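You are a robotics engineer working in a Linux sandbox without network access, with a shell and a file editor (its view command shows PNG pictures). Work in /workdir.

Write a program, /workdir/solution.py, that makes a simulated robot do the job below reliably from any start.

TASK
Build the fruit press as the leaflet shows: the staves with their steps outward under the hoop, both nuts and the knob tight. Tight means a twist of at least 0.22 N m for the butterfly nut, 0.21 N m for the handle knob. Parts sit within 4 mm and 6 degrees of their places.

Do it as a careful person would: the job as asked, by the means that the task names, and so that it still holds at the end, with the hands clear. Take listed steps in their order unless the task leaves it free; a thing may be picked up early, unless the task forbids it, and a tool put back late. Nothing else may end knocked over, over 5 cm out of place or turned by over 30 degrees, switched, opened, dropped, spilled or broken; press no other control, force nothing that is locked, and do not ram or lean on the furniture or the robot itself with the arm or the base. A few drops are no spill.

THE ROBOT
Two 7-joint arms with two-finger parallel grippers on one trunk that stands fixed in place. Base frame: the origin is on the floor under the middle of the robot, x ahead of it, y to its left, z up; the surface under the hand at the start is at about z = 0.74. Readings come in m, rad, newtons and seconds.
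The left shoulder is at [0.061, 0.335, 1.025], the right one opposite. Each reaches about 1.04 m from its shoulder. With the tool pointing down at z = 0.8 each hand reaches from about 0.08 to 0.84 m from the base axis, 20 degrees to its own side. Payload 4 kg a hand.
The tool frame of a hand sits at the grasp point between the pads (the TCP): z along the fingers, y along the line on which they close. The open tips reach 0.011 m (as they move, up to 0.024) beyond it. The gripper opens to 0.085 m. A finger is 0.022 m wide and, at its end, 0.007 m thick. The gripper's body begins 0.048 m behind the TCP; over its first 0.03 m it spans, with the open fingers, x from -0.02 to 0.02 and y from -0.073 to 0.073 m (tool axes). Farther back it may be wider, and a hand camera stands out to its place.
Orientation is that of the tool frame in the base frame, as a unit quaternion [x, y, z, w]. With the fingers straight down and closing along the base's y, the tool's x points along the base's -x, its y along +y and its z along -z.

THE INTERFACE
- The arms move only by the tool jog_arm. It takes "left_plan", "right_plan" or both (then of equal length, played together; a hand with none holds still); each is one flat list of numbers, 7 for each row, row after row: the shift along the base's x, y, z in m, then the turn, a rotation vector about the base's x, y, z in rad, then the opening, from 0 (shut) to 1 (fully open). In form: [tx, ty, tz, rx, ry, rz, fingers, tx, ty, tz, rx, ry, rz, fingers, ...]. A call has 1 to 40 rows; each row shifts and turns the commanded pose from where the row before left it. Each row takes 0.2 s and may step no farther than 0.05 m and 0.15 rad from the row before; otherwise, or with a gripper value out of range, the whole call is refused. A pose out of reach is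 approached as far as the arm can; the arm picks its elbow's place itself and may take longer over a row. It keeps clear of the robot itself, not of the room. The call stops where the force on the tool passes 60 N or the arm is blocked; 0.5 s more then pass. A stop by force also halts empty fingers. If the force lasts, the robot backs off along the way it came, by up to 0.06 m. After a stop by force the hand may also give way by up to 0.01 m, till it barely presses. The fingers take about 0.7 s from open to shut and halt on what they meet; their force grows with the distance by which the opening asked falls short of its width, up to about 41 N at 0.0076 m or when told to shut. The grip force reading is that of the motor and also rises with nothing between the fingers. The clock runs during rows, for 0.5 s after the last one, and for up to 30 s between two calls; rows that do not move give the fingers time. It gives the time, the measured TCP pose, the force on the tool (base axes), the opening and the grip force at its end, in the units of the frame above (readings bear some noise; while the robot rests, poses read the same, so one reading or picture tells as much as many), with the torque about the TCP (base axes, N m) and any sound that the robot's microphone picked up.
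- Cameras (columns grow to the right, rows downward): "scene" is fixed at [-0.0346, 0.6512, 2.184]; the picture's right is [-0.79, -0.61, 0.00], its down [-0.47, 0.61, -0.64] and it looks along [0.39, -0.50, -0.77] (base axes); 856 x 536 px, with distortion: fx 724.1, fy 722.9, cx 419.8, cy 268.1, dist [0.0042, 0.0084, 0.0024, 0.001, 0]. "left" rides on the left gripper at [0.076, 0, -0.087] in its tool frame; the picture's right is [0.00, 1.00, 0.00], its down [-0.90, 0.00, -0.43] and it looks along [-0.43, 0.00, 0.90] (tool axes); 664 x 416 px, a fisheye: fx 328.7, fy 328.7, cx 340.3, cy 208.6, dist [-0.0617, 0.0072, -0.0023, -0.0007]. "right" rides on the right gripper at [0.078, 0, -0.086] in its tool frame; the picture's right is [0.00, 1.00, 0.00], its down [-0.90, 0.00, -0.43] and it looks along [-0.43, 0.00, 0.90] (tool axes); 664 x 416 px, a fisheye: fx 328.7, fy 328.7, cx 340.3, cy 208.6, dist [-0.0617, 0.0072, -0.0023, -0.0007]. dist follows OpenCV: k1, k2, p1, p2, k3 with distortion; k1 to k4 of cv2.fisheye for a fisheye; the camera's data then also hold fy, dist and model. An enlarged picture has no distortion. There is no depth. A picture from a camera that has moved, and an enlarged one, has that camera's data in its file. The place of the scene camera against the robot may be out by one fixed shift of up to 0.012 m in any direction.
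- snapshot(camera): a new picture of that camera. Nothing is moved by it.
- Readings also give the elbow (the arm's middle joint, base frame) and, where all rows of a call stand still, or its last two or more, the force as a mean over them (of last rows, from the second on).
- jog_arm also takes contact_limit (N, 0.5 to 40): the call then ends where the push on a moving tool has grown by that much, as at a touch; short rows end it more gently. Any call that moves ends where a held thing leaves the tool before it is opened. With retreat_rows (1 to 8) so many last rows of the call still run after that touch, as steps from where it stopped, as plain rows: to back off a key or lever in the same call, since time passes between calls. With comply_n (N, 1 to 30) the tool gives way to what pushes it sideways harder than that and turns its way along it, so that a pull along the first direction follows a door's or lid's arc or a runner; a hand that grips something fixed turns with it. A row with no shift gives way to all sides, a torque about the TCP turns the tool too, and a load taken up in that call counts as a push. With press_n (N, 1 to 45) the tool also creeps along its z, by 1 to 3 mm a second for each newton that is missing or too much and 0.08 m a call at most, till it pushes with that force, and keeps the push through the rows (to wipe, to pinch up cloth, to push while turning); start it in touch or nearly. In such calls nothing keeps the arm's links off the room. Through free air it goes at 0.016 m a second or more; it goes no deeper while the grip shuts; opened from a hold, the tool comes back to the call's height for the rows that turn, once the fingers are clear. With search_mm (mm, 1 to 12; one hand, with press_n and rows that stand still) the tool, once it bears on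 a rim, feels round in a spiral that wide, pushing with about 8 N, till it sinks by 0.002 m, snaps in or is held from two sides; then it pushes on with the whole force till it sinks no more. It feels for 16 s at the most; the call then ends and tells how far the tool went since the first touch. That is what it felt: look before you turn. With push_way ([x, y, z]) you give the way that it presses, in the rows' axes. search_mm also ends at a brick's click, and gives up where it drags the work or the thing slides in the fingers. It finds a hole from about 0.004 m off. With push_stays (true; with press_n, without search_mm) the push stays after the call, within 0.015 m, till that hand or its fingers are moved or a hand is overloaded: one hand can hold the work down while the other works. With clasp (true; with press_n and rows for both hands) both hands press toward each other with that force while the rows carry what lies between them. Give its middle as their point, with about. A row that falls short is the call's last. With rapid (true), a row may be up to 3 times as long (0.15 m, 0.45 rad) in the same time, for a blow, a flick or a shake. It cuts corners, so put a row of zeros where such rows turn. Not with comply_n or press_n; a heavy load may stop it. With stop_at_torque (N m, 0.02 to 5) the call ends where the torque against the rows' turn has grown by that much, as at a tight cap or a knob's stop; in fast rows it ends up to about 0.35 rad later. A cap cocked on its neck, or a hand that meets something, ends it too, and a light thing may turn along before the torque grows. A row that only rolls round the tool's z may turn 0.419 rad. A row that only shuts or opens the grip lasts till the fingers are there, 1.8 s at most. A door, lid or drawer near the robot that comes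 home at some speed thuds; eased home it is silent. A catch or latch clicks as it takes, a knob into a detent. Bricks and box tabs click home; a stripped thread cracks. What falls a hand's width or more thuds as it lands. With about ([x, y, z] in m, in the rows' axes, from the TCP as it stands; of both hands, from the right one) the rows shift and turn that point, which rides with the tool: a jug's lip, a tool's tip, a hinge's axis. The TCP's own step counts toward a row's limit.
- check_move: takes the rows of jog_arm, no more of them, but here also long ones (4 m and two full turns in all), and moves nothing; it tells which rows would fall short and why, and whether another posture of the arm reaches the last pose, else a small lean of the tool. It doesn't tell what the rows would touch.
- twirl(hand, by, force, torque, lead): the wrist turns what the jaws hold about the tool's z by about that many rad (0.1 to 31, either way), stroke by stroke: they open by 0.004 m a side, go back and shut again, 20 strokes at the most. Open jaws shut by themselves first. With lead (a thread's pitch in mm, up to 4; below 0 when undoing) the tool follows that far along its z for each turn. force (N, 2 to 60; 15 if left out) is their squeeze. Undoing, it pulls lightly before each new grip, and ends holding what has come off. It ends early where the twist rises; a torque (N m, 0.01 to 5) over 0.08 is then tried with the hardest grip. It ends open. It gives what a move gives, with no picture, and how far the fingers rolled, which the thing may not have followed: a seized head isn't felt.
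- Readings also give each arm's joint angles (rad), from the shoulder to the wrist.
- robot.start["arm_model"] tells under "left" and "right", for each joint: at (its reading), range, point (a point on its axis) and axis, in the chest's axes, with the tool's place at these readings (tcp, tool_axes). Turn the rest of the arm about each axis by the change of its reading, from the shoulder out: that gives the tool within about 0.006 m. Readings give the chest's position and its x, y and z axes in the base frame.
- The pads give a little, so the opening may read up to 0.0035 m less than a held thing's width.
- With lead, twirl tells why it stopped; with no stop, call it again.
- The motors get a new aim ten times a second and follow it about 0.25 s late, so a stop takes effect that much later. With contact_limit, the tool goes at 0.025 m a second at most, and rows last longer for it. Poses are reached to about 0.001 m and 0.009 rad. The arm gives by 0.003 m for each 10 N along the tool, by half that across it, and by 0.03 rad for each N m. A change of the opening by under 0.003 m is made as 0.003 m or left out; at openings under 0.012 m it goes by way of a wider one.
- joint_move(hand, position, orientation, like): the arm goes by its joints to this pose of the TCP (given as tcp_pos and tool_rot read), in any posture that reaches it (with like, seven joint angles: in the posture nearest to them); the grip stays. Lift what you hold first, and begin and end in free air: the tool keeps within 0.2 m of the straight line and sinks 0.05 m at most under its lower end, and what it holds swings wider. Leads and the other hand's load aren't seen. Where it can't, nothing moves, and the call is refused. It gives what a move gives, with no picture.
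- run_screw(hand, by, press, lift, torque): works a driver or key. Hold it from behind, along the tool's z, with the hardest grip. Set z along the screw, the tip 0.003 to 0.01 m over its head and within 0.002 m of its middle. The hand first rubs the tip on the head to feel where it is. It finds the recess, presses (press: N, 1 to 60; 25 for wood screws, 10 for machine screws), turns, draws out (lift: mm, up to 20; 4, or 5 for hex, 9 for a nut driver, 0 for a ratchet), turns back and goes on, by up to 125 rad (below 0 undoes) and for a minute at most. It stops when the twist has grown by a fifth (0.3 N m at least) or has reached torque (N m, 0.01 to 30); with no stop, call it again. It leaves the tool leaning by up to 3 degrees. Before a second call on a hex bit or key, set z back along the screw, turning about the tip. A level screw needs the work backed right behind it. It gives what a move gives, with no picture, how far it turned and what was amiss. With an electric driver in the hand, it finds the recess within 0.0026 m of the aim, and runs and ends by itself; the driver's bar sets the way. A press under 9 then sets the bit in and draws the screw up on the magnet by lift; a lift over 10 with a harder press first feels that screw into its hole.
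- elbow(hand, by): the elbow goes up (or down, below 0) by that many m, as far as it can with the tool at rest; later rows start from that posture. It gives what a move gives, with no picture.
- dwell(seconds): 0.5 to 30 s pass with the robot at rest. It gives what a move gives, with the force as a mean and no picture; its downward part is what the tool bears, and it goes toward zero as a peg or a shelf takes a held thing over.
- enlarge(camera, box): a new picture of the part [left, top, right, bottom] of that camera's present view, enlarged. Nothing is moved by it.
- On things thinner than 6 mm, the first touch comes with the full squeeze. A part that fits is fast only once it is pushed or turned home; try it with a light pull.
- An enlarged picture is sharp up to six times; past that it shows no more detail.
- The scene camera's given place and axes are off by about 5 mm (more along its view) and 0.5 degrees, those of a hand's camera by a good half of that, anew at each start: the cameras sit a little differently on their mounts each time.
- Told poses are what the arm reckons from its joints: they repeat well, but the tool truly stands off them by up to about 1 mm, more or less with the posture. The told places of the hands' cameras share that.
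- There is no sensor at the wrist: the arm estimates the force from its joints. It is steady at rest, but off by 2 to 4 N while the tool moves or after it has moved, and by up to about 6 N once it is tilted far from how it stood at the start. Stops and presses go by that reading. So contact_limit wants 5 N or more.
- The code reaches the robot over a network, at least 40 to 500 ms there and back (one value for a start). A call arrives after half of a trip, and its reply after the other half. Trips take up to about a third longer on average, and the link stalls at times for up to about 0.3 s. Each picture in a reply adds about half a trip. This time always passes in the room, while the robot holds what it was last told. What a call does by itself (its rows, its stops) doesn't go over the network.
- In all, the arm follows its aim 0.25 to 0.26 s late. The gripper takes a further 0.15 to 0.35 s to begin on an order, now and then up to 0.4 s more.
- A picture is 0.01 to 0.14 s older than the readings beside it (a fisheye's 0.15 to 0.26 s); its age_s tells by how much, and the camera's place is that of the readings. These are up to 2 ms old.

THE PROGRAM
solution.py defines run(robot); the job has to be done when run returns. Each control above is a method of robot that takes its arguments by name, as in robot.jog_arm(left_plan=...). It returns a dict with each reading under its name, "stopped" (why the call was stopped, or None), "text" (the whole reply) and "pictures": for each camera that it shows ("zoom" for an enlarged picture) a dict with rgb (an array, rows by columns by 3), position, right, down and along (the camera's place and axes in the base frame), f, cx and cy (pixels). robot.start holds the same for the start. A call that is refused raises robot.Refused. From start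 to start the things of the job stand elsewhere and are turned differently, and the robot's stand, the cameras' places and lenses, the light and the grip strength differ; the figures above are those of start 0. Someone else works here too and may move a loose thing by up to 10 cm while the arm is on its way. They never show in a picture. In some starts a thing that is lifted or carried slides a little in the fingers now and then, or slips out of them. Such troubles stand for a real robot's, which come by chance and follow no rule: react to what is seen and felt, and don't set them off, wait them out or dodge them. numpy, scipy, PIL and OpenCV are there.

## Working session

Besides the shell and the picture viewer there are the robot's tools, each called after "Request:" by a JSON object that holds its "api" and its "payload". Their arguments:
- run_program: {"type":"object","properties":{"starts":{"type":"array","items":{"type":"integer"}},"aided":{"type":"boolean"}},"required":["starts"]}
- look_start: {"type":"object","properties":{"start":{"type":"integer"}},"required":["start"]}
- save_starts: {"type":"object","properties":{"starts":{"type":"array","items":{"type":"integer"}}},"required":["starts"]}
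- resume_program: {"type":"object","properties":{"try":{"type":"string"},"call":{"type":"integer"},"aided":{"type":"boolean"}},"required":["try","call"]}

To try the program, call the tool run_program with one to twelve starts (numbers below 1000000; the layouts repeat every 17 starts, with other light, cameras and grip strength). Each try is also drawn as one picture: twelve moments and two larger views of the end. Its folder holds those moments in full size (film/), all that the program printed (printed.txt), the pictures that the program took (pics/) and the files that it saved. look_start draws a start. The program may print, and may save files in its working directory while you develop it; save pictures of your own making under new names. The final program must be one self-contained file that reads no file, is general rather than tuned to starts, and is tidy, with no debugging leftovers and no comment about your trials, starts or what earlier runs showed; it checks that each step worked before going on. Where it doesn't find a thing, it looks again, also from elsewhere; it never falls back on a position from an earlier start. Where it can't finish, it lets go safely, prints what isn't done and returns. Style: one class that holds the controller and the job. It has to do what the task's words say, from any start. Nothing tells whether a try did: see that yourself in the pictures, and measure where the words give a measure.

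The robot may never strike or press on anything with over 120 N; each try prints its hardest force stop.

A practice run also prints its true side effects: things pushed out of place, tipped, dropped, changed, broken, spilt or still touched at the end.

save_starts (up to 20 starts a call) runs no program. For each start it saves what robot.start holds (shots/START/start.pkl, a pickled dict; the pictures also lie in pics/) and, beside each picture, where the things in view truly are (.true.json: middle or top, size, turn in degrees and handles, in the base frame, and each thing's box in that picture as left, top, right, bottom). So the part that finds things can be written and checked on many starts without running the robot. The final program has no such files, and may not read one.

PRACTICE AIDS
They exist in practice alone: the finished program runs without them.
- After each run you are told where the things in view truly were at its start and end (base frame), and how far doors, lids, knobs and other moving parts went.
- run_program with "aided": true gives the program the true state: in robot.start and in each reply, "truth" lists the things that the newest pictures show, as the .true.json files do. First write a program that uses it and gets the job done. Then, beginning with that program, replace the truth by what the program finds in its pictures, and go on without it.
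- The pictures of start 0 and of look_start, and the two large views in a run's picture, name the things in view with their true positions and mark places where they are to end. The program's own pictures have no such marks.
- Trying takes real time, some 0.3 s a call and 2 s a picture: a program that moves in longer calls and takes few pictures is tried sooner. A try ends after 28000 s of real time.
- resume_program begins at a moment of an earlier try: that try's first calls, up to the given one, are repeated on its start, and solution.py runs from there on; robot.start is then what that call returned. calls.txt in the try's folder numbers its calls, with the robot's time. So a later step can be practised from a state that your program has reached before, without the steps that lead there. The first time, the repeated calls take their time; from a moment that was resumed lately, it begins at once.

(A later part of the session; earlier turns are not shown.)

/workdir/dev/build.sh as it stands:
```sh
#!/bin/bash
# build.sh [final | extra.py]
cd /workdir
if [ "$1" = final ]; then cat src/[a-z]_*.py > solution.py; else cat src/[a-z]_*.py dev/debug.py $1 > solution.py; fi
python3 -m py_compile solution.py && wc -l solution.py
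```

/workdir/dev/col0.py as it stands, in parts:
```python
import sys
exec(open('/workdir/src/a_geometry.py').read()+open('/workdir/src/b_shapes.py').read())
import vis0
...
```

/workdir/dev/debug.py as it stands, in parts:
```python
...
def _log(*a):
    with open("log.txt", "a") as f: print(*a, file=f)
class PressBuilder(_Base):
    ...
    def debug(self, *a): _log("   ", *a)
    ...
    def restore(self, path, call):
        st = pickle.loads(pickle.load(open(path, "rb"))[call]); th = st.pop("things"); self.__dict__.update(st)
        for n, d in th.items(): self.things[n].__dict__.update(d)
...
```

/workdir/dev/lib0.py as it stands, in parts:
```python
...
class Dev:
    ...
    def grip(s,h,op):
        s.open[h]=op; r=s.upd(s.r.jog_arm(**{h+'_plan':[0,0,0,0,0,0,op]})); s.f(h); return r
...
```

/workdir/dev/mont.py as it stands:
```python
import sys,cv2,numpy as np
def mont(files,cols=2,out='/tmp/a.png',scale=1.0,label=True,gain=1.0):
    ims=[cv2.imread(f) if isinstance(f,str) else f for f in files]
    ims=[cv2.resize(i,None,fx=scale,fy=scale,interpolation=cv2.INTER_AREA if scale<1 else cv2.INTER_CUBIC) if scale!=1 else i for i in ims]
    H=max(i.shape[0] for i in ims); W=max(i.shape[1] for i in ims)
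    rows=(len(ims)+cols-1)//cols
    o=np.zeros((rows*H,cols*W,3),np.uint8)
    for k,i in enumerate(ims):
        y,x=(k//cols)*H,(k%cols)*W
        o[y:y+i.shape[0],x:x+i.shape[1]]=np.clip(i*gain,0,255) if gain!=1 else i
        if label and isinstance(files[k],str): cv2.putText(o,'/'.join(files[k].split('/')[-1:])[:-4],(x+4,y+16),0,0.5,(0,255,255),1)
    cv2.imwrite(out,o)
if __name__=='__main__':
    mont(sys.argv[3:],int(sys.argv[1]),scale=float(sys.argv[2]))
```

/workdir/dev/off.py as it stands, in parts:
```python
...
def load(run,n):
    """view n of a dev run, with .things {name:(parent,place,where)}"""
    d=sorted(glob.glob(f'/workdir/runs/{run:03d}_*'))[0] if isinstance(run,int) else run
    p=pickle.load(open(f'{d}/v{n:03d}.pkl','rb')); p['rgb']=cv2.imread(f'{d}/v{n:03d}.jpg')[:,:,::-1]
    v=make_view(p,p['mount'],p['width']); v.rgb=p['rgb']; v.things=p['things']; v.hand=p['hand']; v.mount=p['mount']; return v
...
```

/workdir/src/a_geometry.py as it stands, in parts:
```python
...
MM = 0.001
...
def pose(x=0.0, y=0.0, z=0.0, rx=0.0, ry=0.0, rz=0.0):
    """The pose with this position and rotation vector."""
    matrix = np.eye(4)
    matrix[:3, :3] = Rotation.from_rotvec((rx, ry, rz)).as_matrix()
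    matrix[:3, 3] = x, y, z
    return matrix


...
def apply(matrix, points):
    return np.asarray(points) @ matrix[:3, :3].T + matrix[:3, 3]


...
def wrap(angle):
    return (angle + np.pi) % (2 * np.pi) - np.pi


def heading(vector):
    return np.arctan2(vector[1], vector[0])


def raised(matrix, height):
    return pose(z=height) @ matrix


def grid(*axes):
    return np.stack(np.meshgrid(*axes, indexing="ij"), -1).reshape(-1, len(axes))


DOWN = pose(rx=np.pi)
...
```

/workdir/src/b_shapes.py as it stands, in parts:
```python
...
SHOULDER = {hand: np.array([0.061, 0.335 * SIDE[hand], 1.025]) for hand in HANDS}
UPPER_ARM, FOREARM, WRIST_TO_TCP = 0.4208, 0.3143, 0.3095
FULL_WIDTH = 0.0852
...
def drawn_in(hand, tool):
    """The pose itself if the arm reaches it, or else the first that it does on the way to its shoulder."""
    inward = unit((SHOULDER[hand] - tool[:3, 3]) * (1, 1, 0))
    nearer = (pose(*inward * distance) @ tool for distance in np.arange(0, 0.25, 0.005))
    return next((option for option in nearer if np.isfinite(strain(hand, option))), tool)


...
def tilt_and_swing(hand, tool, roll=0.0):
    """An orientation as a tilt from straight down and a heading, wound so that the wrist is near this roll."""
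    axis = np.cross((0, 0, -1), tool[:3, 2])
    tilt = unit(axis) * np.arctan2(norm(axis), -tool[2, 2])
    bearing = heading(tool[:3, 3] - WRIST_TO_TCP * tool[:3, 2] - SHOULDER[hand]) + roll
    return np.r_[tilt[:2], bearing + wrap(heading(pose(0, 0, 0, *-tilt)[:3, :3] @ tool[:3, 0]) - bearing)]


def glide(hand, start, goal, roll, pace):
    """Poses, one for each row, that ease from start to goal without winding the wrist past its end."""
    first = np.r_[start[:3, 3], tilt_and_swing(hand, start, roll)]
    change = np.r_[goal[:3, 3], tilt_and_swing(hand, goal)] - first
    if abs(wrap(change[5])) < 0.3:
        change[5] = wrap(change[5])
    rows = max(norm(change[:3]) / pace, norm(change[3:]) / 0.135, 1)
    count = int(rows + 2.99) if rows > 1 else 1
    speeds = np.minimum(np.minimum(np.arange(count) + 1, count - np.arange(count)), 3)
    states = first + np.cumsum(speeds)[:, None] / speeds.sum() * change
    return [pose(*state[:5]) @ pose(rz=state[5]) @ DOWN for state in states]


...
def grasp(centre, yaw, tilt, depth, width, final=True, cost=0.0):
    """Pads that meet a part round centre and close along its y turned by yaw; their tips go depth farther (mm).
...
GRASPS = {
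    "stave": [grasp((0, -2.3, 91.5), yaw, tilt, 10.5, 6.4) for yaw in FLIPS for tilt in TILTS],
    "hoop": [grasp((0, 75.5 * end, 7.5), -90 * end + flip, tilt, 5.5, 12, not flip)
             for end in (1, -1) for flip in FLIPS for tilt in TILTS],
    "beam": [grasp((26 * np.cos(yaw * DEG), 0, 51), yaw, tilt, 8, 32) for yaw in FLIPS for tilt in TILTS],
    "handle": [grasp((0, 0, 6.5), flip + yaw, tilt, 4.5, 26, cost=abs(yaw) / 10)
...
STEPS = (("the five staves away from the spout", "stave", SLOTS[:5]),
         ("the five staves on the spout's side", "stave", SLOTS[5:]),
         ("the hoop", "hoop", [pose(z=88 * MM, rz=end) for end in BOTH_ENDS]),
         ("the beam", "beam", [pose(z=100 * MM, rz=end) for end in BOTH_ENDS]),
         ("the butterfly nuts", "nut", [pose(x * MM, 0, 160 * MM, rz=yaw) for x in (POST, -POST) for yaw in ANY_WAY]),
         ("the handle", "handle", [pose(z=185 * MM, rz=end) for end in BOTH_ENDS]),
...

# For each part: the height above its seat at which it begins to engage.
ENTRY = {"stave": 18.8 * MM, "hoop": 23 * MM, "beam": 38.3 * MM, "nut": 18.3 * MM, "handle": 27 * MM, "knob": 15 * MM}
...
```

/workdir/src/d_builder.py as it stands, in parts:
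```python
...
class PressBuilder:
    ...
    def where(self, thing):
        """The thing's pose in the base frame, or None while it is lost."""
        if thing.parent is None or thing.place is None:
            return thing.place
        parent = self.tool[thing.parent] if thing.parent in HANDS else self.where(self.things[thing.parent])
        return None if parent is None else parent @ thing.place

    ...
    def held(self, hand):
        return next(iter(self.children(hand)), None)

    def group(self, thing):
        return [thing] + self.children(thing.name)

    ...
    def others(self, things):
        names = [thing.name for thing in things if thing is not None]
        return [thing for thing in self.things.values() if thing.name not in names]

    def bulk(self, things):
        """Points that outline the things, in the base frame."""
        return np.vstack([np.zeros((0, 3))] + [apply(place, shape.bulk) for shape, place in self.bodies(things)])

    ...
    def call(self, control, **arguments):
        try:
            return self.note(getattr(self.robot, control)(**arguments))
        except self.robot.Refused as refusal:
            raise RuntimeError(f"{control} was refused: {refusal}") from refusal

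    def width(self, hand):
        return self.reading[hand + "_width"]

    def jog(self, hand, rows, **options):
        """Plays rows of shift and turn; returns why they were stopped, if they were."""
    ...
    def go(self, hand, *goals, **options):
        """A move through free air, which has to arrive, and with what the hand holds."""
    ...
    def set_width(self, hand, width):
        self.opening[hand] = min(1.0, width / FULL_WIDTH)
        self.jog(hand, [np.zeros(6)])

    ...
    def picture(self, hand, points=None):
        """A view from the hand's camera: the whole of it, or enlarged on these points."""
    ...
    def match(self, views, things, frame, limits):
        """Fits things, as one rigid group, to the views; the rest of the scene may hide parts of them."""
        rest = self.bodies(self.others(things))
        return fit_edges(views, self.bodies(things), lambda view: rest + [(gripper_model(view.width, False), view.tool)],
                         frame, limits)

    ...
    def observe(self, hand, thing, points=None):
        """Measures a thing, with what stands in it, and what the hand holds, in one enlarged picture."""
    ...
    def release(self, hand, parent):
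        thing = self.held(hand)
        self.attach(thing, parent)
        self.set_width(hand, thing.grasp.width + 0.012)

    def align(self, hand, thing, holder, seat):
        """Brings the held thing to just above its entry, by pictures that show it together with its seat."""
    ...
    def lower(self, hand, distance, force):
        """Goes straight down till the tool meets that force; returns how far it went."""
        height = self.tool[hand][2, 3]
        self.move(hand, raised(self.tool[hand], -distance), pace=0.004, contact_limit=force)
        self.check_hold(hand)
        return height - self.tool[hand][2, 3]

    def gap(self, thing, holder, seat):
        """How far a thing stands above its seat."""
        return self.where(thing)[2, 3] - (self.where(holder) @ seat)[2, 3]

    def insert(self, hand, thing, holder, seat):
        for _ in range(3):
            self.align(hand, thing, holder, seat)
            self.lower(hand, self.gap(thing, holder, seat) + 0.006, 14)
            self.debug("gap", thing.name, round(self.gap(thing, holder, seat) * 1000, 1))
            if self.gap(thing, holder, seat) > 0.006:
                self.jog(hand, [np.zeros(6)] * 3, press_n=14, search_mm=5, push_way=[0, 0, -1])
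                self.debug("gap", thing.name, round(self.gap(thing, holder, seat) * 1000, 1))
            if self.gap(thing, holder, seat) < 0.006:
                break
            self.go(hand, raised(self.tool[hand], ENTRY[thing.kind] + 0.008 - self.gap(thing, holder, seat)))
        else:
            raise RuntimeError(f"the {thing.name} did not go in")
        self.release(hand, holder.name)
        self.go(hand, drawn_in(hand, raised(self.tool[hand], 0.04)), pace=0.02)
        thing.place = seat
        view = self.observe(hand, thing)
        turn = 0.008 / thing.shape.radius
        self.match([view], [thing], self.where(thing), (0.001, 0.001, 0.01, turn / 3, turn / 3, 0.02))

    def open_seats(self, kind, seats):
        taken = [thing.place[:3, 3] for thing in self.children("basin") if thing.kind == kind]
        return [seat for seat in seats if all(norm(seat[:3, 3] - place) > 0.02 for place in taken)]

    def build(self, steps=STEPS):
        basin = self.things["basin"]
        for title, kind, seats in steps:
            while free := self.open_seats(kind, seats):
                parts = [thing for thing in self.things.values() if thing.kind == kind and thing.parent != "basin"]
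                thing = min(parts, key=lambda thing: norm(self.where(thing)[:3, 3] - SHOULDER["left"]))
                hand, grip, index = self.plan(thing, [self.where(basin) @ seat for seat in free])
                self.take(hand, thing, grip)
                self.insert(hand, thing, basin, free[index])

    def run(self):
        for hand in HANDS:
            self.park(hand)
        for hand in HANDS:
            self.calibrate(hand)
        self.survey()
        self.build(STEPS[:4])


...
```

Request:
{"api": "resume_program", "payload": {"try": "015_start16", "call": 257, "aided": true}}

```text
start 16: the program ran to its end; ended at 643 s after 8 calls; force stops 0; side effects: none; picture: runs/016_start16/film.png
truly, at the start (base frame, m): press basin middle [0.455, -0.052, 0.829], turned 83.0 degrees; stave middle [0.584, 0.294, 0.796], turned 89.0 degrees; stave middle [0.584, 0.258, 0.796], turned 89.0 degrees; stave middle [0.583, 0.222, 0.796], turned 89.0 degrees; stave middle [0.583, 0.186, 0.796], turned 89.0 degrees; stave middle [0.582, 0.15, 0.796], turned 89.0 degrees; stave middle [0.669, 0.253, 0.796], turned 87.0 degrees; stave middle [0.667, 0.217, 0.796], turned 87.0 degrees; stave middle [0.665, 0.181, 0.796], turned 87.0 degrees; stave middle [0.663, 0.145, 0.796], turned 87.0 degrees; stave middle [0.661, 0.109, 0.796], turned 87.0 degrees; hoop middle [0.437, 0.2, 0.748], turned 114.0 degrees; press beam middle [0.729, -0.364, 0.796], turned -160.0 degrees; press handle middle [0.518, -0.326, 0.746], turned -94.0 degrees; butterfly nut middle [0.702, -0.045, 0.75], turned 137.0 degrees; butterfly nut middle [0.46, -0.246, 0.75], turned 104.0 degrees
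truly, at the end (base frame, m): press basin middle [0.455, -0.052, 0.829], turned 83.0 degrees; stave middle [0.391, -0.077, 0.8], turned 119.0 degrees; stave middle [0.416, -0.101, 0.8], turned 155.0 degrees; stave middle [0.385, -0.043, 0.8], turned 83.0 degrees; stave middle [0.429, 0.004, 0.8], turned 10.0 degrees; stave middle [0.399, -0.012, 0.8], turned 47.0 degrees; stave middle [0.463, 0.0, 0.8], turned -25.0 degrees; stave middle [0.488, -0.024, 0.8], turned -61.0 degrees; stave middle [0.45, -0.105, 0.8], turned -169.0 degrees; stave middle [0.495, -0.057, 0.8], turned -97.0 degrees; stave middle [0.48, -0.088, 0.8], turned -133.0 degrees; hoop middle [0.44, -0.05, 0.837], turned 82.0 degrees; press beam middle [0.44, -0.051, 0.896], turned -97.0 degrees; press handle middle [0.518, -0.326, 0.746], turned -94.0 degrees; butterfly nut middle [0.702, -0.045, 0.75], turned 137.0 degrees; butterfly nut middle [0.427, -0.147, 0.916], turned 111.0 degrees
```

```bash
cd /workdir && f=$(ls -d runs/*_start16 | tail -1); echo $f; cut -c1-700 $f/log.txt; python3 dev/mont.py 3 0.5 $f/v0*.jpg
```

```text
runs/016_start16
#1 t573 twirl r n0 {'by': 6.3, 'force': 15, 'torque': 0.28, 'lead': 2.0} [0.4278, -0.1476, 0.9401] F [0.7, 1.4, 1.3] w 0.0568 q7 -2.721 el 1.39 
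      TEXT fingers rolled: 6.301 | strokes: 3
{'stopped': None, 'time': 572.8, 'fingers rolled': 6.301, 'strokes': 3, 'truth': [{'name': 'press basin', 'centre': [0.455, -0.052, 0.829], 'size': [0.224, 0.203, 0.178], 'yaw': 83.0, 'tilt': 0, 'foot_top_z': [0.74, 0.918]}, {'name': 'stave', 'centre': [0.391, -0.077, 0.8], 'size': [0.028, 0.011, 0.102], 'yaw': 119.0, 'tilt': 0, 'foot_top_z': [0.749, 0.851]}, {'name': 'stave', 'centre': [0.416, -0.101, 0.8], 'size': [0.028, 0.011, 0.102], 'yaw': 155.0, 'tilt': 0, 'foot_top_z': [0.749, 0.851]}, {'name': 'stave', 'centre': [0.385, -0.043, 0.8], 'size': [0.028, 0.011, 0.102], 'yaw': 83.0, 'tilt': 0, 'foot_top_z': [0.749, 0.851]}, {'name': 'stave', 'centre': [0.429, 0.004, 0.8], 'size': [0.028, 
[{'name': 'butterfly nut', 'centre': [0.702, -0.045, 0.75], 'size': [0.038, 0.018, 0.021], 'yaw': 137.0, 'tilt': 0, 'foot_top_z': [0.74, 0.761]}, {'name': 'butterfly nut', 'centre': [0.427, -0.147, 0.919], 'size': [0.038, 0.018, 0.021], 'yaw': 112.0, 'tilt': 0, 'foot_top_z': [0.908, 0.929]}]
#3 t608 twirl r n0 {'by': 6.3, 'force': 15, 'torque': 0.28, 'lead': 2.0} [0.4279, -0.1479, 0.9389] F [0.3, 0.1, -1.2] w 0.0568 q7 -2.709 el 1.39 
      TEXT fingers rolled: 6.301 | strokes: 3
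{'stopped': None, 'time': 607.5, 'fingers rolled': 6.301, 'strokes': 3, 'truth': [{'name': 'press basin', 'centre': [0.455, -0.052, 0.829], 'size': [0.224, 0.203, 0.178], 'yaw': 83.0, 'tilt': 0, 'foot_top_z': [0.74, 0.918]}, {'name': 'stave', 'centre': [0.391, -0.077, 0.8], 'size': [0.028, 0.011, 0.102], 'yaw': 119.0, 'tilt': 0, 'foot_top_z': [0.749, 0.851]}, {'name': 'stave', 'centre': [0.416, -0.101, 0.8], 'size': [0.028, 0.011, 0.102], 'yaw': 155.0, 'tilt': 0, 'foot_top_z': [0.749, 0.851]}, {'name': 'stave', 'centre': [0.385, -0.043, 0.8], 'size': [0.028, 0.011, 0.102], 'yaw': 83.0, 'tilt': 0, 'foot_top_z': [0.749, 0.851]}, {'name': 'stave', 'centre': [0.429, 0.004, 0.8], 'size': [0.028, 
[{'name': 'butterfly nut', 'centre': [0.702, -0.045, 0.75], 'size': [0.038, 0.018, 0.021], 'yaw': 137.0, 'tilt': 0, 'foot_top_z': [0.74, 0.761]}, {'name': 'butterfly nut', 'centre': [0.427, -0.147, 0.917], 'size': [0.038, 0.018, 0.021], 'yaw': 112.0, 'tilt': 0, 'foot_top_z': [0.907, 0.928]}]
#5 t642 twirl r n0 {'by': 6.3, 'force': 15, 'torque': 0.28, 'lead': 2.0} [0.4276, -0.1481, 0.9375] F [-0.4, -0.2, -0.5] w 0.0568 q7 -2.714 el 1.39 
      TEXT fingers rolled: 6.301 | strokes: 3
{'stopped': None, 'time': 642.2, 'fingers rolled': 6.301, 'strokes': 3, 'truth': [{'name': 'press basin', 'centre': [0.455, -0.052, 0.829], 'size': [0.224, 0.203, 0.178], 'yaw': 83.0, 'tilt': 0, 'foot_top_z': [0.74, 0.918]}, {'name': 'stave', 'centre': [0.391, -0.077, 0.8], 'size': [0.028, 0.011, 0.102], 'yaw': 119.0, 'tilt': 0, 'foot_top_z': [0.749, 0.851]}, {'name': 'stave', 'centre': [0.416, -0.101, 0.8], 'size': [0.028, 0.011, 0.102], 'yaw': 155.0, 'tilt': 0, 'foot_top_z': [0.749, 0.851]}, {'name': 'stave', 'centre': [0.385, -0.043, 0.8], 'size': [0.028, 0.011, 0.102], 'yaw': 83.0, 'tilt': 0, 'foot_top_z':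 [0.749, 0.851]}, {'name': 'stave', 'centre': [0.429, 0.004, 0.8], 'size': [0.028, 
[{'name': 'butterfly nut', 'centre': [0.702, -0.045, 0.75], 'size': [0.038, 0.018, 0.021], 'yaw': 137.0, 'tilt': 0, 'foot_top_z': [0.74, 0.761]}, {'name': 'butterfly nut', 'centre': [0.427, -0.147, 0.916], 'size': [0.038, 0.018, 0.021], 'yaw': 111.0, 'tilt': 0, 'foot_top_z': [0.906, 0.927]}]
real 207 {'twirl': 203.1, 'enlarge': 4.4}
```

View /tmp/a.png

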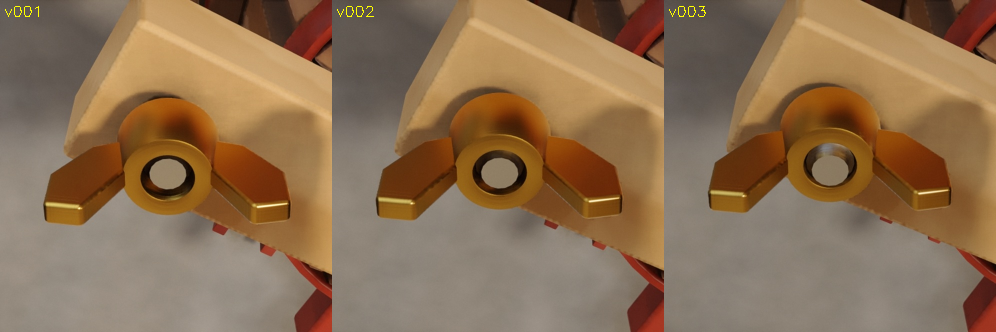

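```bash
cd /workdir
python3 - <<'E'
import pickle
s=pickle.load(open('/workdir/shots/0/start.pkl','rb'))
a=s['arm_model']['right']
print([ (j.get('range')) for j in (a['joints'] if isinstance(a,dict) and 'joints' in a else a)])
E
cat > dev/x.py <<'E'
def MAIN(b):
    b.restore("/workdir/runs/015_start16/states.pkl", 21)
    hand = "right"; thing = b.held(hand); P = b.bulk([thing]); basin = b.things["basin"]
    def roll(a, sink=0.0, step=0.4, **k):
        n = int(abs(a) / step + 1)
        return b.jog(hand, [np.array([0, 0, -sink / n, 0, 0, a / n])] * n, **k)
    turn = b.reading[hand + "_joint angles"][6] + 1.57
    for k in range(20):
        st = roll(-turn, 0.00125 * turn / 6.283, stop_at_torque=0.15)
        _log("   gap", round((b.where(thing)[2, 3] - 0.9) * 1000, 1), b.last[hand + "_moment"], b.last[hand + "_gripper_force"], st)
        if st or b.where(thing)[2, 3] < 0.9012: break
        b.set_width(hand, 0.05); roll(np.pi); b.set_width(hand, 0); turn = np.pi
    b.picture(hand, P)
    b.set_width(hand, 0.05); roll(np.pi); b.set_width(hand, 0)
    for k in range(36):
        roll(-0.13, 0.00002, step=0.07)
        m = b.last[hand + "_moment"]
        _log("   M", m, round(heading(b.tool[hand][:3, 0]), 3))
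        if abs(m[2]) > 0.45: break
    b.picture(hand, P)
E
dev/build.sh dev/x.py
```

```text
1102 solution.pyTraceback (most recent call last):
  File "<stdin>", line 4, in <module>
AttributeError: 'str' object has no attribute 'get'
```

Request:
{"api": "resume_program", "payload": {"try": "015_start16", "call": 257}}

```text
start 16: the program ran to its end; ended at 627 s after 52 calls; force stops 0; side effects: press nut is still touched; picture: runs/017_start16/film.png
truly, at the start (base frame, m): press basin middle [0.455, -0.052, 0.829], turned 83.0 degrees; stave middle [0.584, 0.294, 0.796], turned 89.0 degrees; stave middle [0.584, 0.258, 0.796], turned 89.0 degrees; stave middle [0.583, 0.222, 0.796], turned 89.0 degrees; stave middle [0.583, 0.186, 0.796], turned 89.0 degrees; stave middle [0.582, 0.15, 0.796], turned 89.0 degrees; stave middle [0.669, 0.253, 0.796], turned 87.0 degrees; stave middle [0.667, 0.217, 0.796], turned 87.0 degrees; stave middle [0.665, 0.181, 0.796], turned 87.0 degrees; stave middle [0.663, 0.145, 0.796], turned 87.0 degrees; stave middle [0.661, 0.109, 0.796], turned 87.0 degrees; hoop middle [0.437, 0.2, 0.748], turned 114.0 degrees; press beam middle [0.729, -0.364, 0.796], turned -160.0 degrees; press handle middle [0.518, -0.326, 0.746], turned -94.0 degrees; butterfly nut middle [0.702, -0.045, 0.75], turned 137.0 degrees; butterfly nut middle [0.46, -0.246, 0.75], turned 104.0 degrees
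truly, at the end (base frame, m): press basin middle [0.455, -0.053, 0.829], turned 82.0 degrees; stave middle [0.391, -0.077, 0.8], turned 118.0 degrees; stave middle [0.415, -0.101, 0.8], turned 154.0 degrees; stave middle [0.384, -0.043, 0.8], turned 82.0 degrees; stave middle [0.429, 0.004, 0.8], turned 10.0 degrees; stave middle [0.399, -0.012, 0.8], turned 46.0 degrees; stave middle [0.463, 0.0, 0.8], turned -26.0 degrees; stave middle [0.488, -0.024, 0.8], turned -61.0 degrees; stave middle [0.45, -0.105, 0.8], turned -170.0 degrees; stave middle [0.494, -0.058, 0.8], turned -98.0 degrees; stave middle [0.48, -0.089, 0.8], turned -134.0 degrees; hoop middle [0.44, -0.05, 0.837], turned 82.0 degrees; press beam middle [0.44, -0.051, 0.896], turned -98.0 degrees; press handle middle [0.518, -0.326, 0.746], turned -94.0 degrees; butterfly nut middle [0.702, -0.045, 0.75], turned 137.0 degrees; butterfly nut middle [0.426, -0.148, 0.918], turned 5.0 degrees
```

```bash
cd /workdir && f=$(ls -d runs/*_start16 | tail -1); echo $f; head -12 $f/log.txt | cut -c1-200; grep -E "gap|   M|real|Error" $f/log.txt | cut -c1-200;  python3 dev/mont.py 3 0.5 $f/v0*.jpg
```

```text
runs/017_start16
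#1 t549 jog_a r n4 {'stop_at_torque': 0.15} [0.427, -0.1471, 0.9413] F [2.7, 1.0, 0.2] w 0.038 q7 -1.145 el 1.42 
   gap 9.0 [0.17, 0.01, 0.01] 20.0 None
#2 t551 jog_a r n1  [0.4264, -0.1484, 0.9415] F [-0.3, 0.4, 0.5] w 0.05 q7 -1.136 el 1.42 
#3 t554 jog_a r n8  [0.4273, -0.1486, 0.9418] F [-0.4, -0.1, 1.3] w 0.05 q7 0.941 el 1.28 
#4 t556 jog_a r n1  [0.427, -0.1476, 0.9419] F [-0.1, 1.4, -0.7] w 0.038 q7 0.934 el 1.28 
#5 t560 jog_a r n8 {'stop_at_torque': 0.15} [0.428, -0.148, 0.9403] F [3.4, 0.8, 0.1] w 0.038 q7 -0.946 el 1.41 
   gap 8.0 [0.26, -0.13, 0.03] 20.1 None
#6 t562 jog_a r n1  [0.4263, -0.1483, 0.9411] F [0.6, 1.1, -0.8] w 0.05 q7 -0.948 el 1.41 
#7 t565 jog_a r n8  [0.4269, -0.1484, 0.941] F [0.9, 0.3, -0.3] w 0.05 q7 0.937 el 1.28 
#8 t568 jog_a r n1  [0.4272, -0.1476, 0.9413] F [2.7, 0.5, 0.2] w 0.038 q7 0.932 el 1.28 
#9 t569 jog_a r n8 {'stop_at_torque': 0.15} [0.4263, -0.1476, 0.9404] F [-2.3, 0.0, 0.8] w 0.038 q7 0.833 el 1.31 STOP in row 2 (right hand): the torque grew by the amount asked; the commanded pose is
   gap 8.1 [0.16, -0.24, 0.04] 19.1 stopped in row 2 (right hand): the torque grew by the amount asked; the commanded pose is now the measured one
   gap 9.0 [0.17, 0.01, 0.01] 20.0 None
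   gap 8.0 [0.26, -0.13, 0.03] 20.1 None
   gap 8.1 [0.16, -0.24, 0.04] 19.1 stopped in row 2 (right hand): the torque grew by the amount asked; the commanded pose is now the measured one
   M [0.1, -0.05, 0.04] -1.651
   M [0.17, -0.38, 0.18] -1.779
   M [0.08, -0.11, 0.13] -1.913
   M [0.22, -0.3, -0.03] -2.043
   M [-0.09, -0.24, -0.01] -2.172
   M [-0.03, -0.07, -0.06] -2.301
   M [0.15, -0.27, 0.0] -2.433
   M [-0.07, -0.24, 0.04] -2.561
   M [0.33, -0.05, -0.04] -2.688
   M [-0.04, -0.16, -0.01] -2.818
   M [0.17, 0.26, 0.02] -2.951
   M [0.06, -0.12, 0.05] -3.082
   M [0.3, -0.55, 0.06] 3.074
   M [-0.02, -0.14, 0.04] 2.939
   M [0.05, 0.0, 0.04] 2.81
   M [0.13, 0.23, 0.07] 2.682
   M [-0.06, -0.19, 0.06] 2.558
   M [-0.02, -0.21, 0.08] 2.424
   M [0.01, -0.15, 0.09] 2.295
   M [0.11, -0.21, 0.01] 2.161
   M [0.19, -0.17, 0.02] 2.036
   M [0.15, -0.24, 0.05] 1.905
   M [-0.06, 0.14, -0.02] 1.771
   M [0.19, -0.49, 0.04] 1.64
   M [0.17, -0.18, 0.04] 1.517
   M [0.07, -0.06, 0.0] 1.387
   M [0.04, -0.28, 0.04] 1.253
   M [0.15, 0.02, -0.05] 1.127
   M [0.0, -0.12, 0.08] 0.993
   M [0.17, -0.13, -0.02] 0.863
   M [0.11, -0.17, 0.01] 0.738
   M [-0.21, -0.29, 0.07] 0.606
   M [-0.22, -0.27, 0.1] 0.474
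   M [-0.08, -0.1, 0.07] 0.344
   M [0.02, -0.52, 0.1] 0.214
   M [0.33, 0.0, 0.12] 0.086
real 225 {'jog_arm': 220.2, 'enlarge': 4.5}
```

View /tmp/a.png

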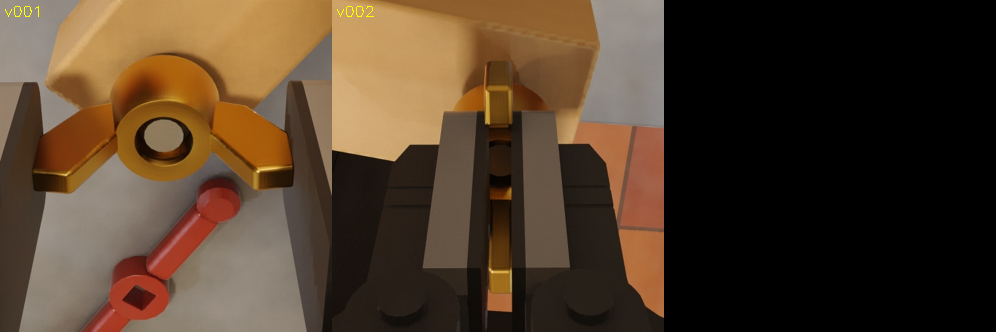

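```bash
cd /workdir
cat > dev/x.py <<'E'
def MAIN(b):
    b.restore("/workdir/runs/015_start16/states.pkl", 21)
    hand = "right"; thing = b.held(hand); P = b.bulk([thing])
    def tw(**k):
        r = b.call("twirl", hand=hand, **k)
        _log({a: v for a, v in r.items() if not a.startswith(("left", "right", "chest", "text", "pictures", "truth"))}, r["right_moment"], round(heading(b.tool[hand][:3, 0]), 3))
        b.picture(hand, apply(b.tool[hand], grid([-.02, .02], [-.025, .025], [0.01, .035])))
        return r
    for k in range(3):
        r = tw(by=9 * np.pi - 0.01, force=15, torque=0.3, lead=1.25)
        if r["fingers rolled"] < 27: break
    for t in (0.3, 0.45, 0.6, 0.8):
        tw(by=3.1, force=15, torque=t, lead=1.25)
E
dev/build.sh dev/x.py
```

```text
1095 solution.py
```

Request:
{"api": "resume_program", "payload": {"try": "015_start16", "call": 257}}

```text
start 16: the program ran to its end; ended at 705 s after 12 calls; force stops 0; side effects: none; picture: runs/018_start16/film.png
truly, at the start (base frame, m): press basin middle [0.455, -0.052, 0.829], turned 83.0 degrees; stave middle [0.584, 0.294, 0.796], turned 89.0 degrees; stave middle [0.584, 0.258, 0.796], turned 89.0 degrees; stave middle [0.583, 0.222, 0.796], turned 89.0 degrees; stave middle [0.583, 0.186, 0.796], turned 89.0 degrees; stave middle [0.582, 0.15, 0.796], turned 89.0 degrees; stave middle [0.669, 0.253, 0.796], turned 87.0 degrees; stave middle [0.667, 0.217, 0.796], turned 87.0 degrees; stave middle [0.665, 0.181, 0.796], turned 87.0 degrees; stave middle [0.663, 0.145, 0.796], turned 87.0 degrees; stave middle [0.661, 0.109, 0.796], turned 87.0 degrees; hoop middle [0.437, 0.2, 0.748], turned 114.0 degrees; press beam middle [0.729, -0.364, 0.796],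 turned -160.0 degrees; press handle middle [0.518, -0.326, 0.746], turned -94.0 degrees; butterfly nut middle [0.702, -0.045, 0.75], turned 137.0 degrees; butterfly nut middle [0.46, -0.246, 0.75], turned 104.0 degrees
truly, at the end (base frame, m): press basin middle [0.455, -0.052, 0.829], turned 83.0 degrees; stave middle [0.391, -0.077, 0.8], turned 119.0 degrees; stave middle [0.416, -0.101, 0.8], turned 155.0 degrees; stave middle [0.385, -0.043, 0.8], turned 83.0 degrees; stave middle [0.429, 0.004, 0.8], turned 10.0 degrees; stave middle [0.399, -0.012, 0.8], turned 46.0 degrees; stave middle [0.463, 0.0, 0.8], turned -25.0 degrees; stave middle [0.488, -0.024, 0.8], turned -61.0 degrees; stave middle [0.45, -0.105, 0.8], turned -169.0 degrees; stave middle [0.495, -0.057, 0.8], turned -97.0 degrees; stave middle [0.48, -0.088, 0.8], turned -133.0 degrees; hoop middle [0.44, -0.05, 0.837], turned 82.0 degrees; press beam middle [0.44, -0.051, 0.896], turned -97.0 degrees; press handle middle [0.518, -0.326, 0.746], turned -94.0 degrees; butterfly nut middle [0.427, -0.147, 0.916], turned -37.0 degrees; handle knob middle [0.451, -0.448, 0.75], turned 20.0 degrees
```

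```bash
cd /workdir && f=$(ls -d runs/*_start16 | tail -1); echo $f; cut -c1-420 $f/log.txt;  python3 dev/mont.py 4 0.45 $f/v0*.jpg
```

```text
runs/018_start16
#1 t617 twirl r n0 {'by': 28.264333882308136, 'force': 15, 'torque': 0.3, 'lead': 1.25} [0.4277, -0.1478, 0.9381] F [0.4, 1.3, 1.1] w 0.0568 q7 -3.054 el 1.32 
      TEXT fingers rolled: 16.406 | strokes: 6
{'stopped': None, 'time': 617.2, 'fingers rolled': 16.406, 'strokes': 6} [-0.06, -0.04, 0.0] 2.843
#3 t636 twirl r n0 {'by': 3.1, 'force': 15, 'torque': 0.3, 'lead': 1.25} [0.428, -0.1481, 0.935] F [-0.1, -0.5, 2.2] w 0.0148 q7 -1.358 el 1.4 STOP  shut on nothing
      TEXT fingers rolled: 0.0 | strokes: 0 | stopped: the grip shut on nothing
{'stopped': 'the grip shut on nothing', 'time': 635.8, 'fingers rolled': 0.0, 'strokes': 0} [0.21, -0.28, 0.09] -1.355
#5 t666 twirl r n0 {'by': 3.1, 'force': 15, 'torque': 0.45, 'lead': 1.25} [0.4276, -0.1474, 0.9343] F [0.0, -1.5, -0.4] w 0.044 q7 -1.475 el 1.41 
      TEXT fingers rolled: 3.107 | strokes: 3
{'stopped': None, 'time': 666.3, 'fingers rolled': 3.107, 'strokes': 3} [0.21, -0.1, -0.06] -1.361
#7 t686 twirl r n0 {'by': 3.1, 'force': 15, 'torque': 0.6, 'lead': 1.25} [0.4278, -0.1479, 0.9338] F [-1.6, -0.4, 2.1] w 0.0244 q7 -2.271 el 1.38 
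      TEXT fingers rolled: 3.107 | strokes: 3
{'stopped': None, 'time': 685.7, 'fingers rolled': 3.107, 'strokes': 3} [0.16, -0.33, 0.03] -2.379
#9 t704 twirl r n0 {'by': 3.1, 'force': 15, 'torque': 0.8, 'lead': 1.25} [0.4277, -0.1478, 0.9343] F [0.7, 0.7, -0.6] w 0.024 q7 -3.054 el 1.33 
      TEXT fingers rolled: 3.107 | strokes: 2
{'stopped': None, 'time': 704.0, 'fingers rolled': 3.107, 'strokes': 2} [0.03, -0.06, 0.09] 2.895
real 334 {'twirl': 327.2, 'enlarge': 7.0}
```

View /tmp/a.png

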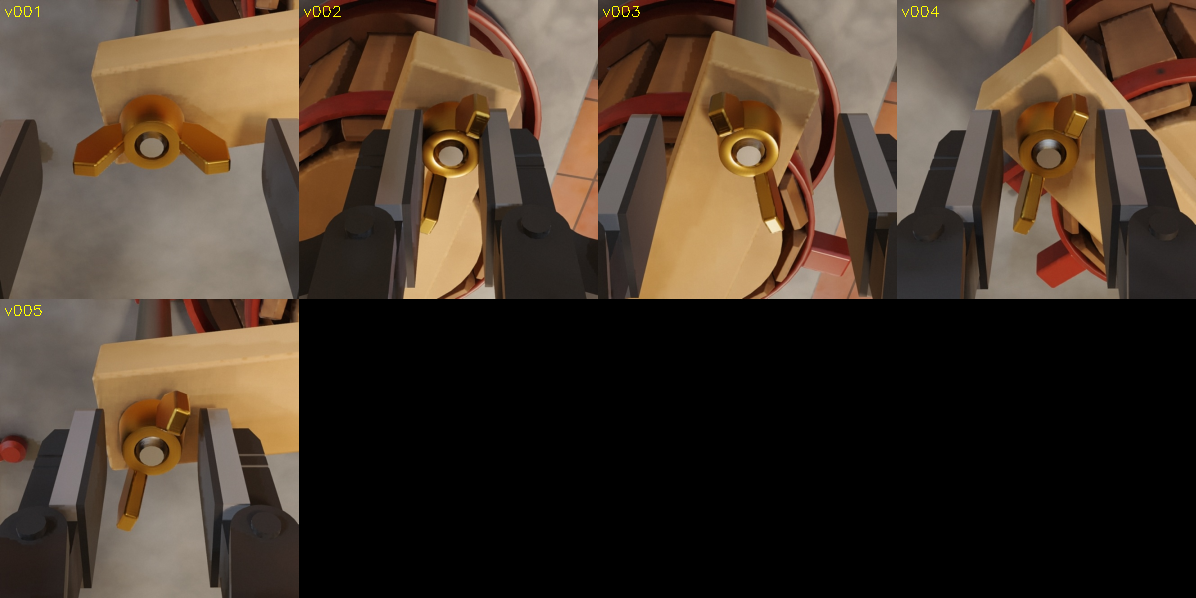

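```bash
cd /workdir
python3 - <<'E'
p='src/d_builder.py'; s=open(p).read()
old=s[s.index('    def insert('):s.index('    def open_seats')]
new='''    def insert(self, hand, thing, holder, seat):
        """Sets the held thing into its seat, or onto the start of its thread; feels for the way in if need be."""
        engaged = ENTRY[thing.kind] - 0.005 if thing.kind in THREADED else 0.006
        force = 8 if thing.kind in THREADED else 14
        for _ in range(3):
            self.align(hand, thing, holder, seat)
            self.lower(hand, self.gap(thing, holder, seat) + 0.006, force)
            self.debug("gap", thing.name, round(self.gap(thing, holder, seat) * 1000, 1))
            if self.gap(thing, holder, seat) > engaged:
                self.jog(hand, [np.zeros(6)] * 3, press_n=force, search_mm=5, push_way=[0, 0, -1])
                self.debug("gap", thing.name, round(self.gap(thing, holder, seat) * 1000, 1))
            if self.gap(thing, holder, seat) < engaged:
                return
            self.go(hand, raised(self.tool[hand], ENTRY[thing.kind] + 0.008 - self.gap(thing, holder, seat)))
        raise RuntimeError(f"the {thing.name} did not go in")

    def tighten(self, hand, thing):
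        """Turns a nut or the knob, which is on its stud and between the jaws, down till it is tight."""
        basin = self.things["basin"]
        for _ in range(10):
            reply = self.call("twirl", hand=hand, by=4 * np.pi, force=15, torque=TWIST, lead=PITCH / MM)
            self.opening[hand] = self.width(hand) / FULL_WIDTH
            stand = inv(self.where(basin)) @ self.tool[hand] @ inv(thing.grasp.place)
            thing.parent, thing.place = "basin", pose(*thing.seat[:2, 3], stand[2, 3], rz=heading(stand[:3, 0]))
            view = self.picture(hand, apply(self.where(thing), 1.8 * thing.shape.bulk))
            self.match([view], self.others([thing]) and [t for t in self.group(basin) if t is not thing], self.where(basin), (0.003, 0.003, 0.001, 0.004, 0.004, 0.01))
            motion, agreement = self.match([view], [thing], self.where(thing), (0.001, 0.001, 0.004, 0.01, 0.01, 0.3))
            thing.place = inv(self.where(basin)) @ motion @ self.where(thing)
            self.debug("gap", self.gap(thing, basin, thing.seat), reply["stopped"], reply[hand + "_moment"])
            if reply["stopped"]:
                return
            grips = [grip for grip in GRASPS[thing.kind] if grip.final]
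            poses = [self.where(thing) @ grip.place for grip in grips]
            best = min(range(len(grips)), key=lambda k: abs(roll_of(hand, poses[k]) - 1.0))
            thing.grasp = grips[best]
            self.go(hand, pose(*poses[best][:3, 3], rz=heading(poses[best][:3, 0])) @ DOWN)
            self.set_width(hand, 0)

    def fit(self, hand, thing, seat):
        basin = self.things["basin"]
        self.insert(hand, thing, basin, seat)
        thing.seat = seat
        if thing.kind in THREADED:
            self.tighten(hand, thing)
        else:
            self.release(hand, "basin")
            thing.place = seat
        self.go(hand, drawn_in(hand, raised(self.tool[hand], 0.04)), pace=0.02)
        view = self.observe(hand, thing)
        turn = 0.008 / thing.shape.radius
        self.match([view], [thing], self.where(thing), (0.001, 0.001, 0.01, turn / 3, turn / 3, 0.02))

'''
s=s.replace(old,new).replace("self.insert(hand, thing, basin, free[index])","self.fit(hand, thing, free[index])").replace("self.build(STEPS[:4])","self.build()")
open(p,'w').write(s)
p='src/b_shapes.py'; s=open(p).read()
s=s.replace('''def glide(''','''def roll_of(hand, tool):
    """How far the wrist is wound counter-clockwise, seen from above, from the middle of its range."""
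    return wrap(tilt_and_swing(hand, tool)[2] - heading(tool[:3, 3] - WRIST_TO_TCP * tool[:3, 2] - SHOULDER[hand]))


def glide(''')
s=s.replace('''# For each part: the height above''','''THREADED = ("nut", "knob")
PITCH = 1.25 * MM
TWIST = 0.33

# For each part: the height above''')
open(p,'w').write(s)
E
cat > dev/x.py <<'E'
def MAIN(b):
    b.restore("/workdir/runs/015_start16/states.pkl", 21)
    hand = "right"; thing = b.held(hand); basin = b.things["basin"]
    thing.seat = min(STEPS[4][2], key=lambda s: norm(b.where(basin) @ s - b.where(thing)))
    b.tighten(hand, thing)
    b.go(hand, drawn_in(hand, raised(b.tool[hand], 0.04)), pace=0.02)
    b.build(STEPS[5:])
E
dev/build.sh dev/x.py
```

```text
1130 solution.py
```

Request:
{"api": "resume_program", "payload": {"try": "015_start16", "call": 257}}

```text
start 16: the program ran to its end; ended at 1045 s after 68 calls; force stops 0; side effects: none; picture: runs/019_start16/film.png
truly, at the start (base frame, m): press basin middle [0.455, -0.052, 0.829], turned 83.0 degrees; stave middle [0.584, 0.294, 0.796], turned 89.0 degrees; stave middle [0.584, 0.258, 0.796], turned 89.0 degrees; stave middle [0.583, 0.222, 0.796], turned 89.0 degrees; stave middle [0.583, 0.186, 0.796], turned 89.0 degrees; stave middle [0.582, 0.15, 0.796], turned 89.0 degrees; stave middle [0.669, 0.253, 0.796], turned 87.0 degrees; stave middle [0.667, 0.217, 0.796], turned 87.0 degrees; stave middle [0.665, 0.181, 0.796], turned 87.0 degrees; stave middle [0.663, 0.145, 0.796], turned 87.0 degrees; stave middle [0.661, 0.109, 0.796], turned 87.0 degrees; hoop middle [0.437, 0.2, 0.748], turned 114.0 degrees; press beam middle [0.729, -0.364, 0.796], turned -160.0 degrees; press handle middle [0.518, -0.326, 0.746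], turned -94.0 degrees; butterfly nut middle [0.702, -0.045, 0.75], turned 137.0 degrees; butterfly nut middle [0.46, -0.246, 0.75], turned 104.0 degrees
truly, at the end (base frame, m): press basin middle [0.455, -0.052, 0.829], turned 83.0 degrees; stave middle [0.391, -0.077, 0.8], turned 119.0 degrees; stave middle [0.416, -0.101, 0.8], turned 155.0 degrees; stave middle [0.385, -0.043, 0.8], turned 83.0 degrees; stave middle [0.429, 0.004, 0.8], turned 10.0 degrees; stave middle [0.399, -0.012, 0.8], turned 46.0 degrees; stave middle [0.463, 0.0, 0.8], turned -25.0 degrees; stave middle [0.488, -0.024, 0.8], turned -61.0 degrees; stave middle [0.45, -0.105, 0.8], turned -169.0 degrees; stave middle [0.495, -0.057, 0.8], turned -97.0 degrees; stave middle [0.48, -0.088, 0.8], turned -133.0 degrees; hoop middle [0.44, -0.05, 0.837], turned 82.0 degrees; press beam middle [0.439, -0.051, 0.896], turned -97.0 degrees; press handle middle [0.44, -0.051, 0.935], turned -97.0 degrees; butterfly nut middle [0.702, -0.045, 0.75], turned 137.0 degrees; butterfly nut middle [0.427, -0.147, 0.913], turned 143.0 degrees
```

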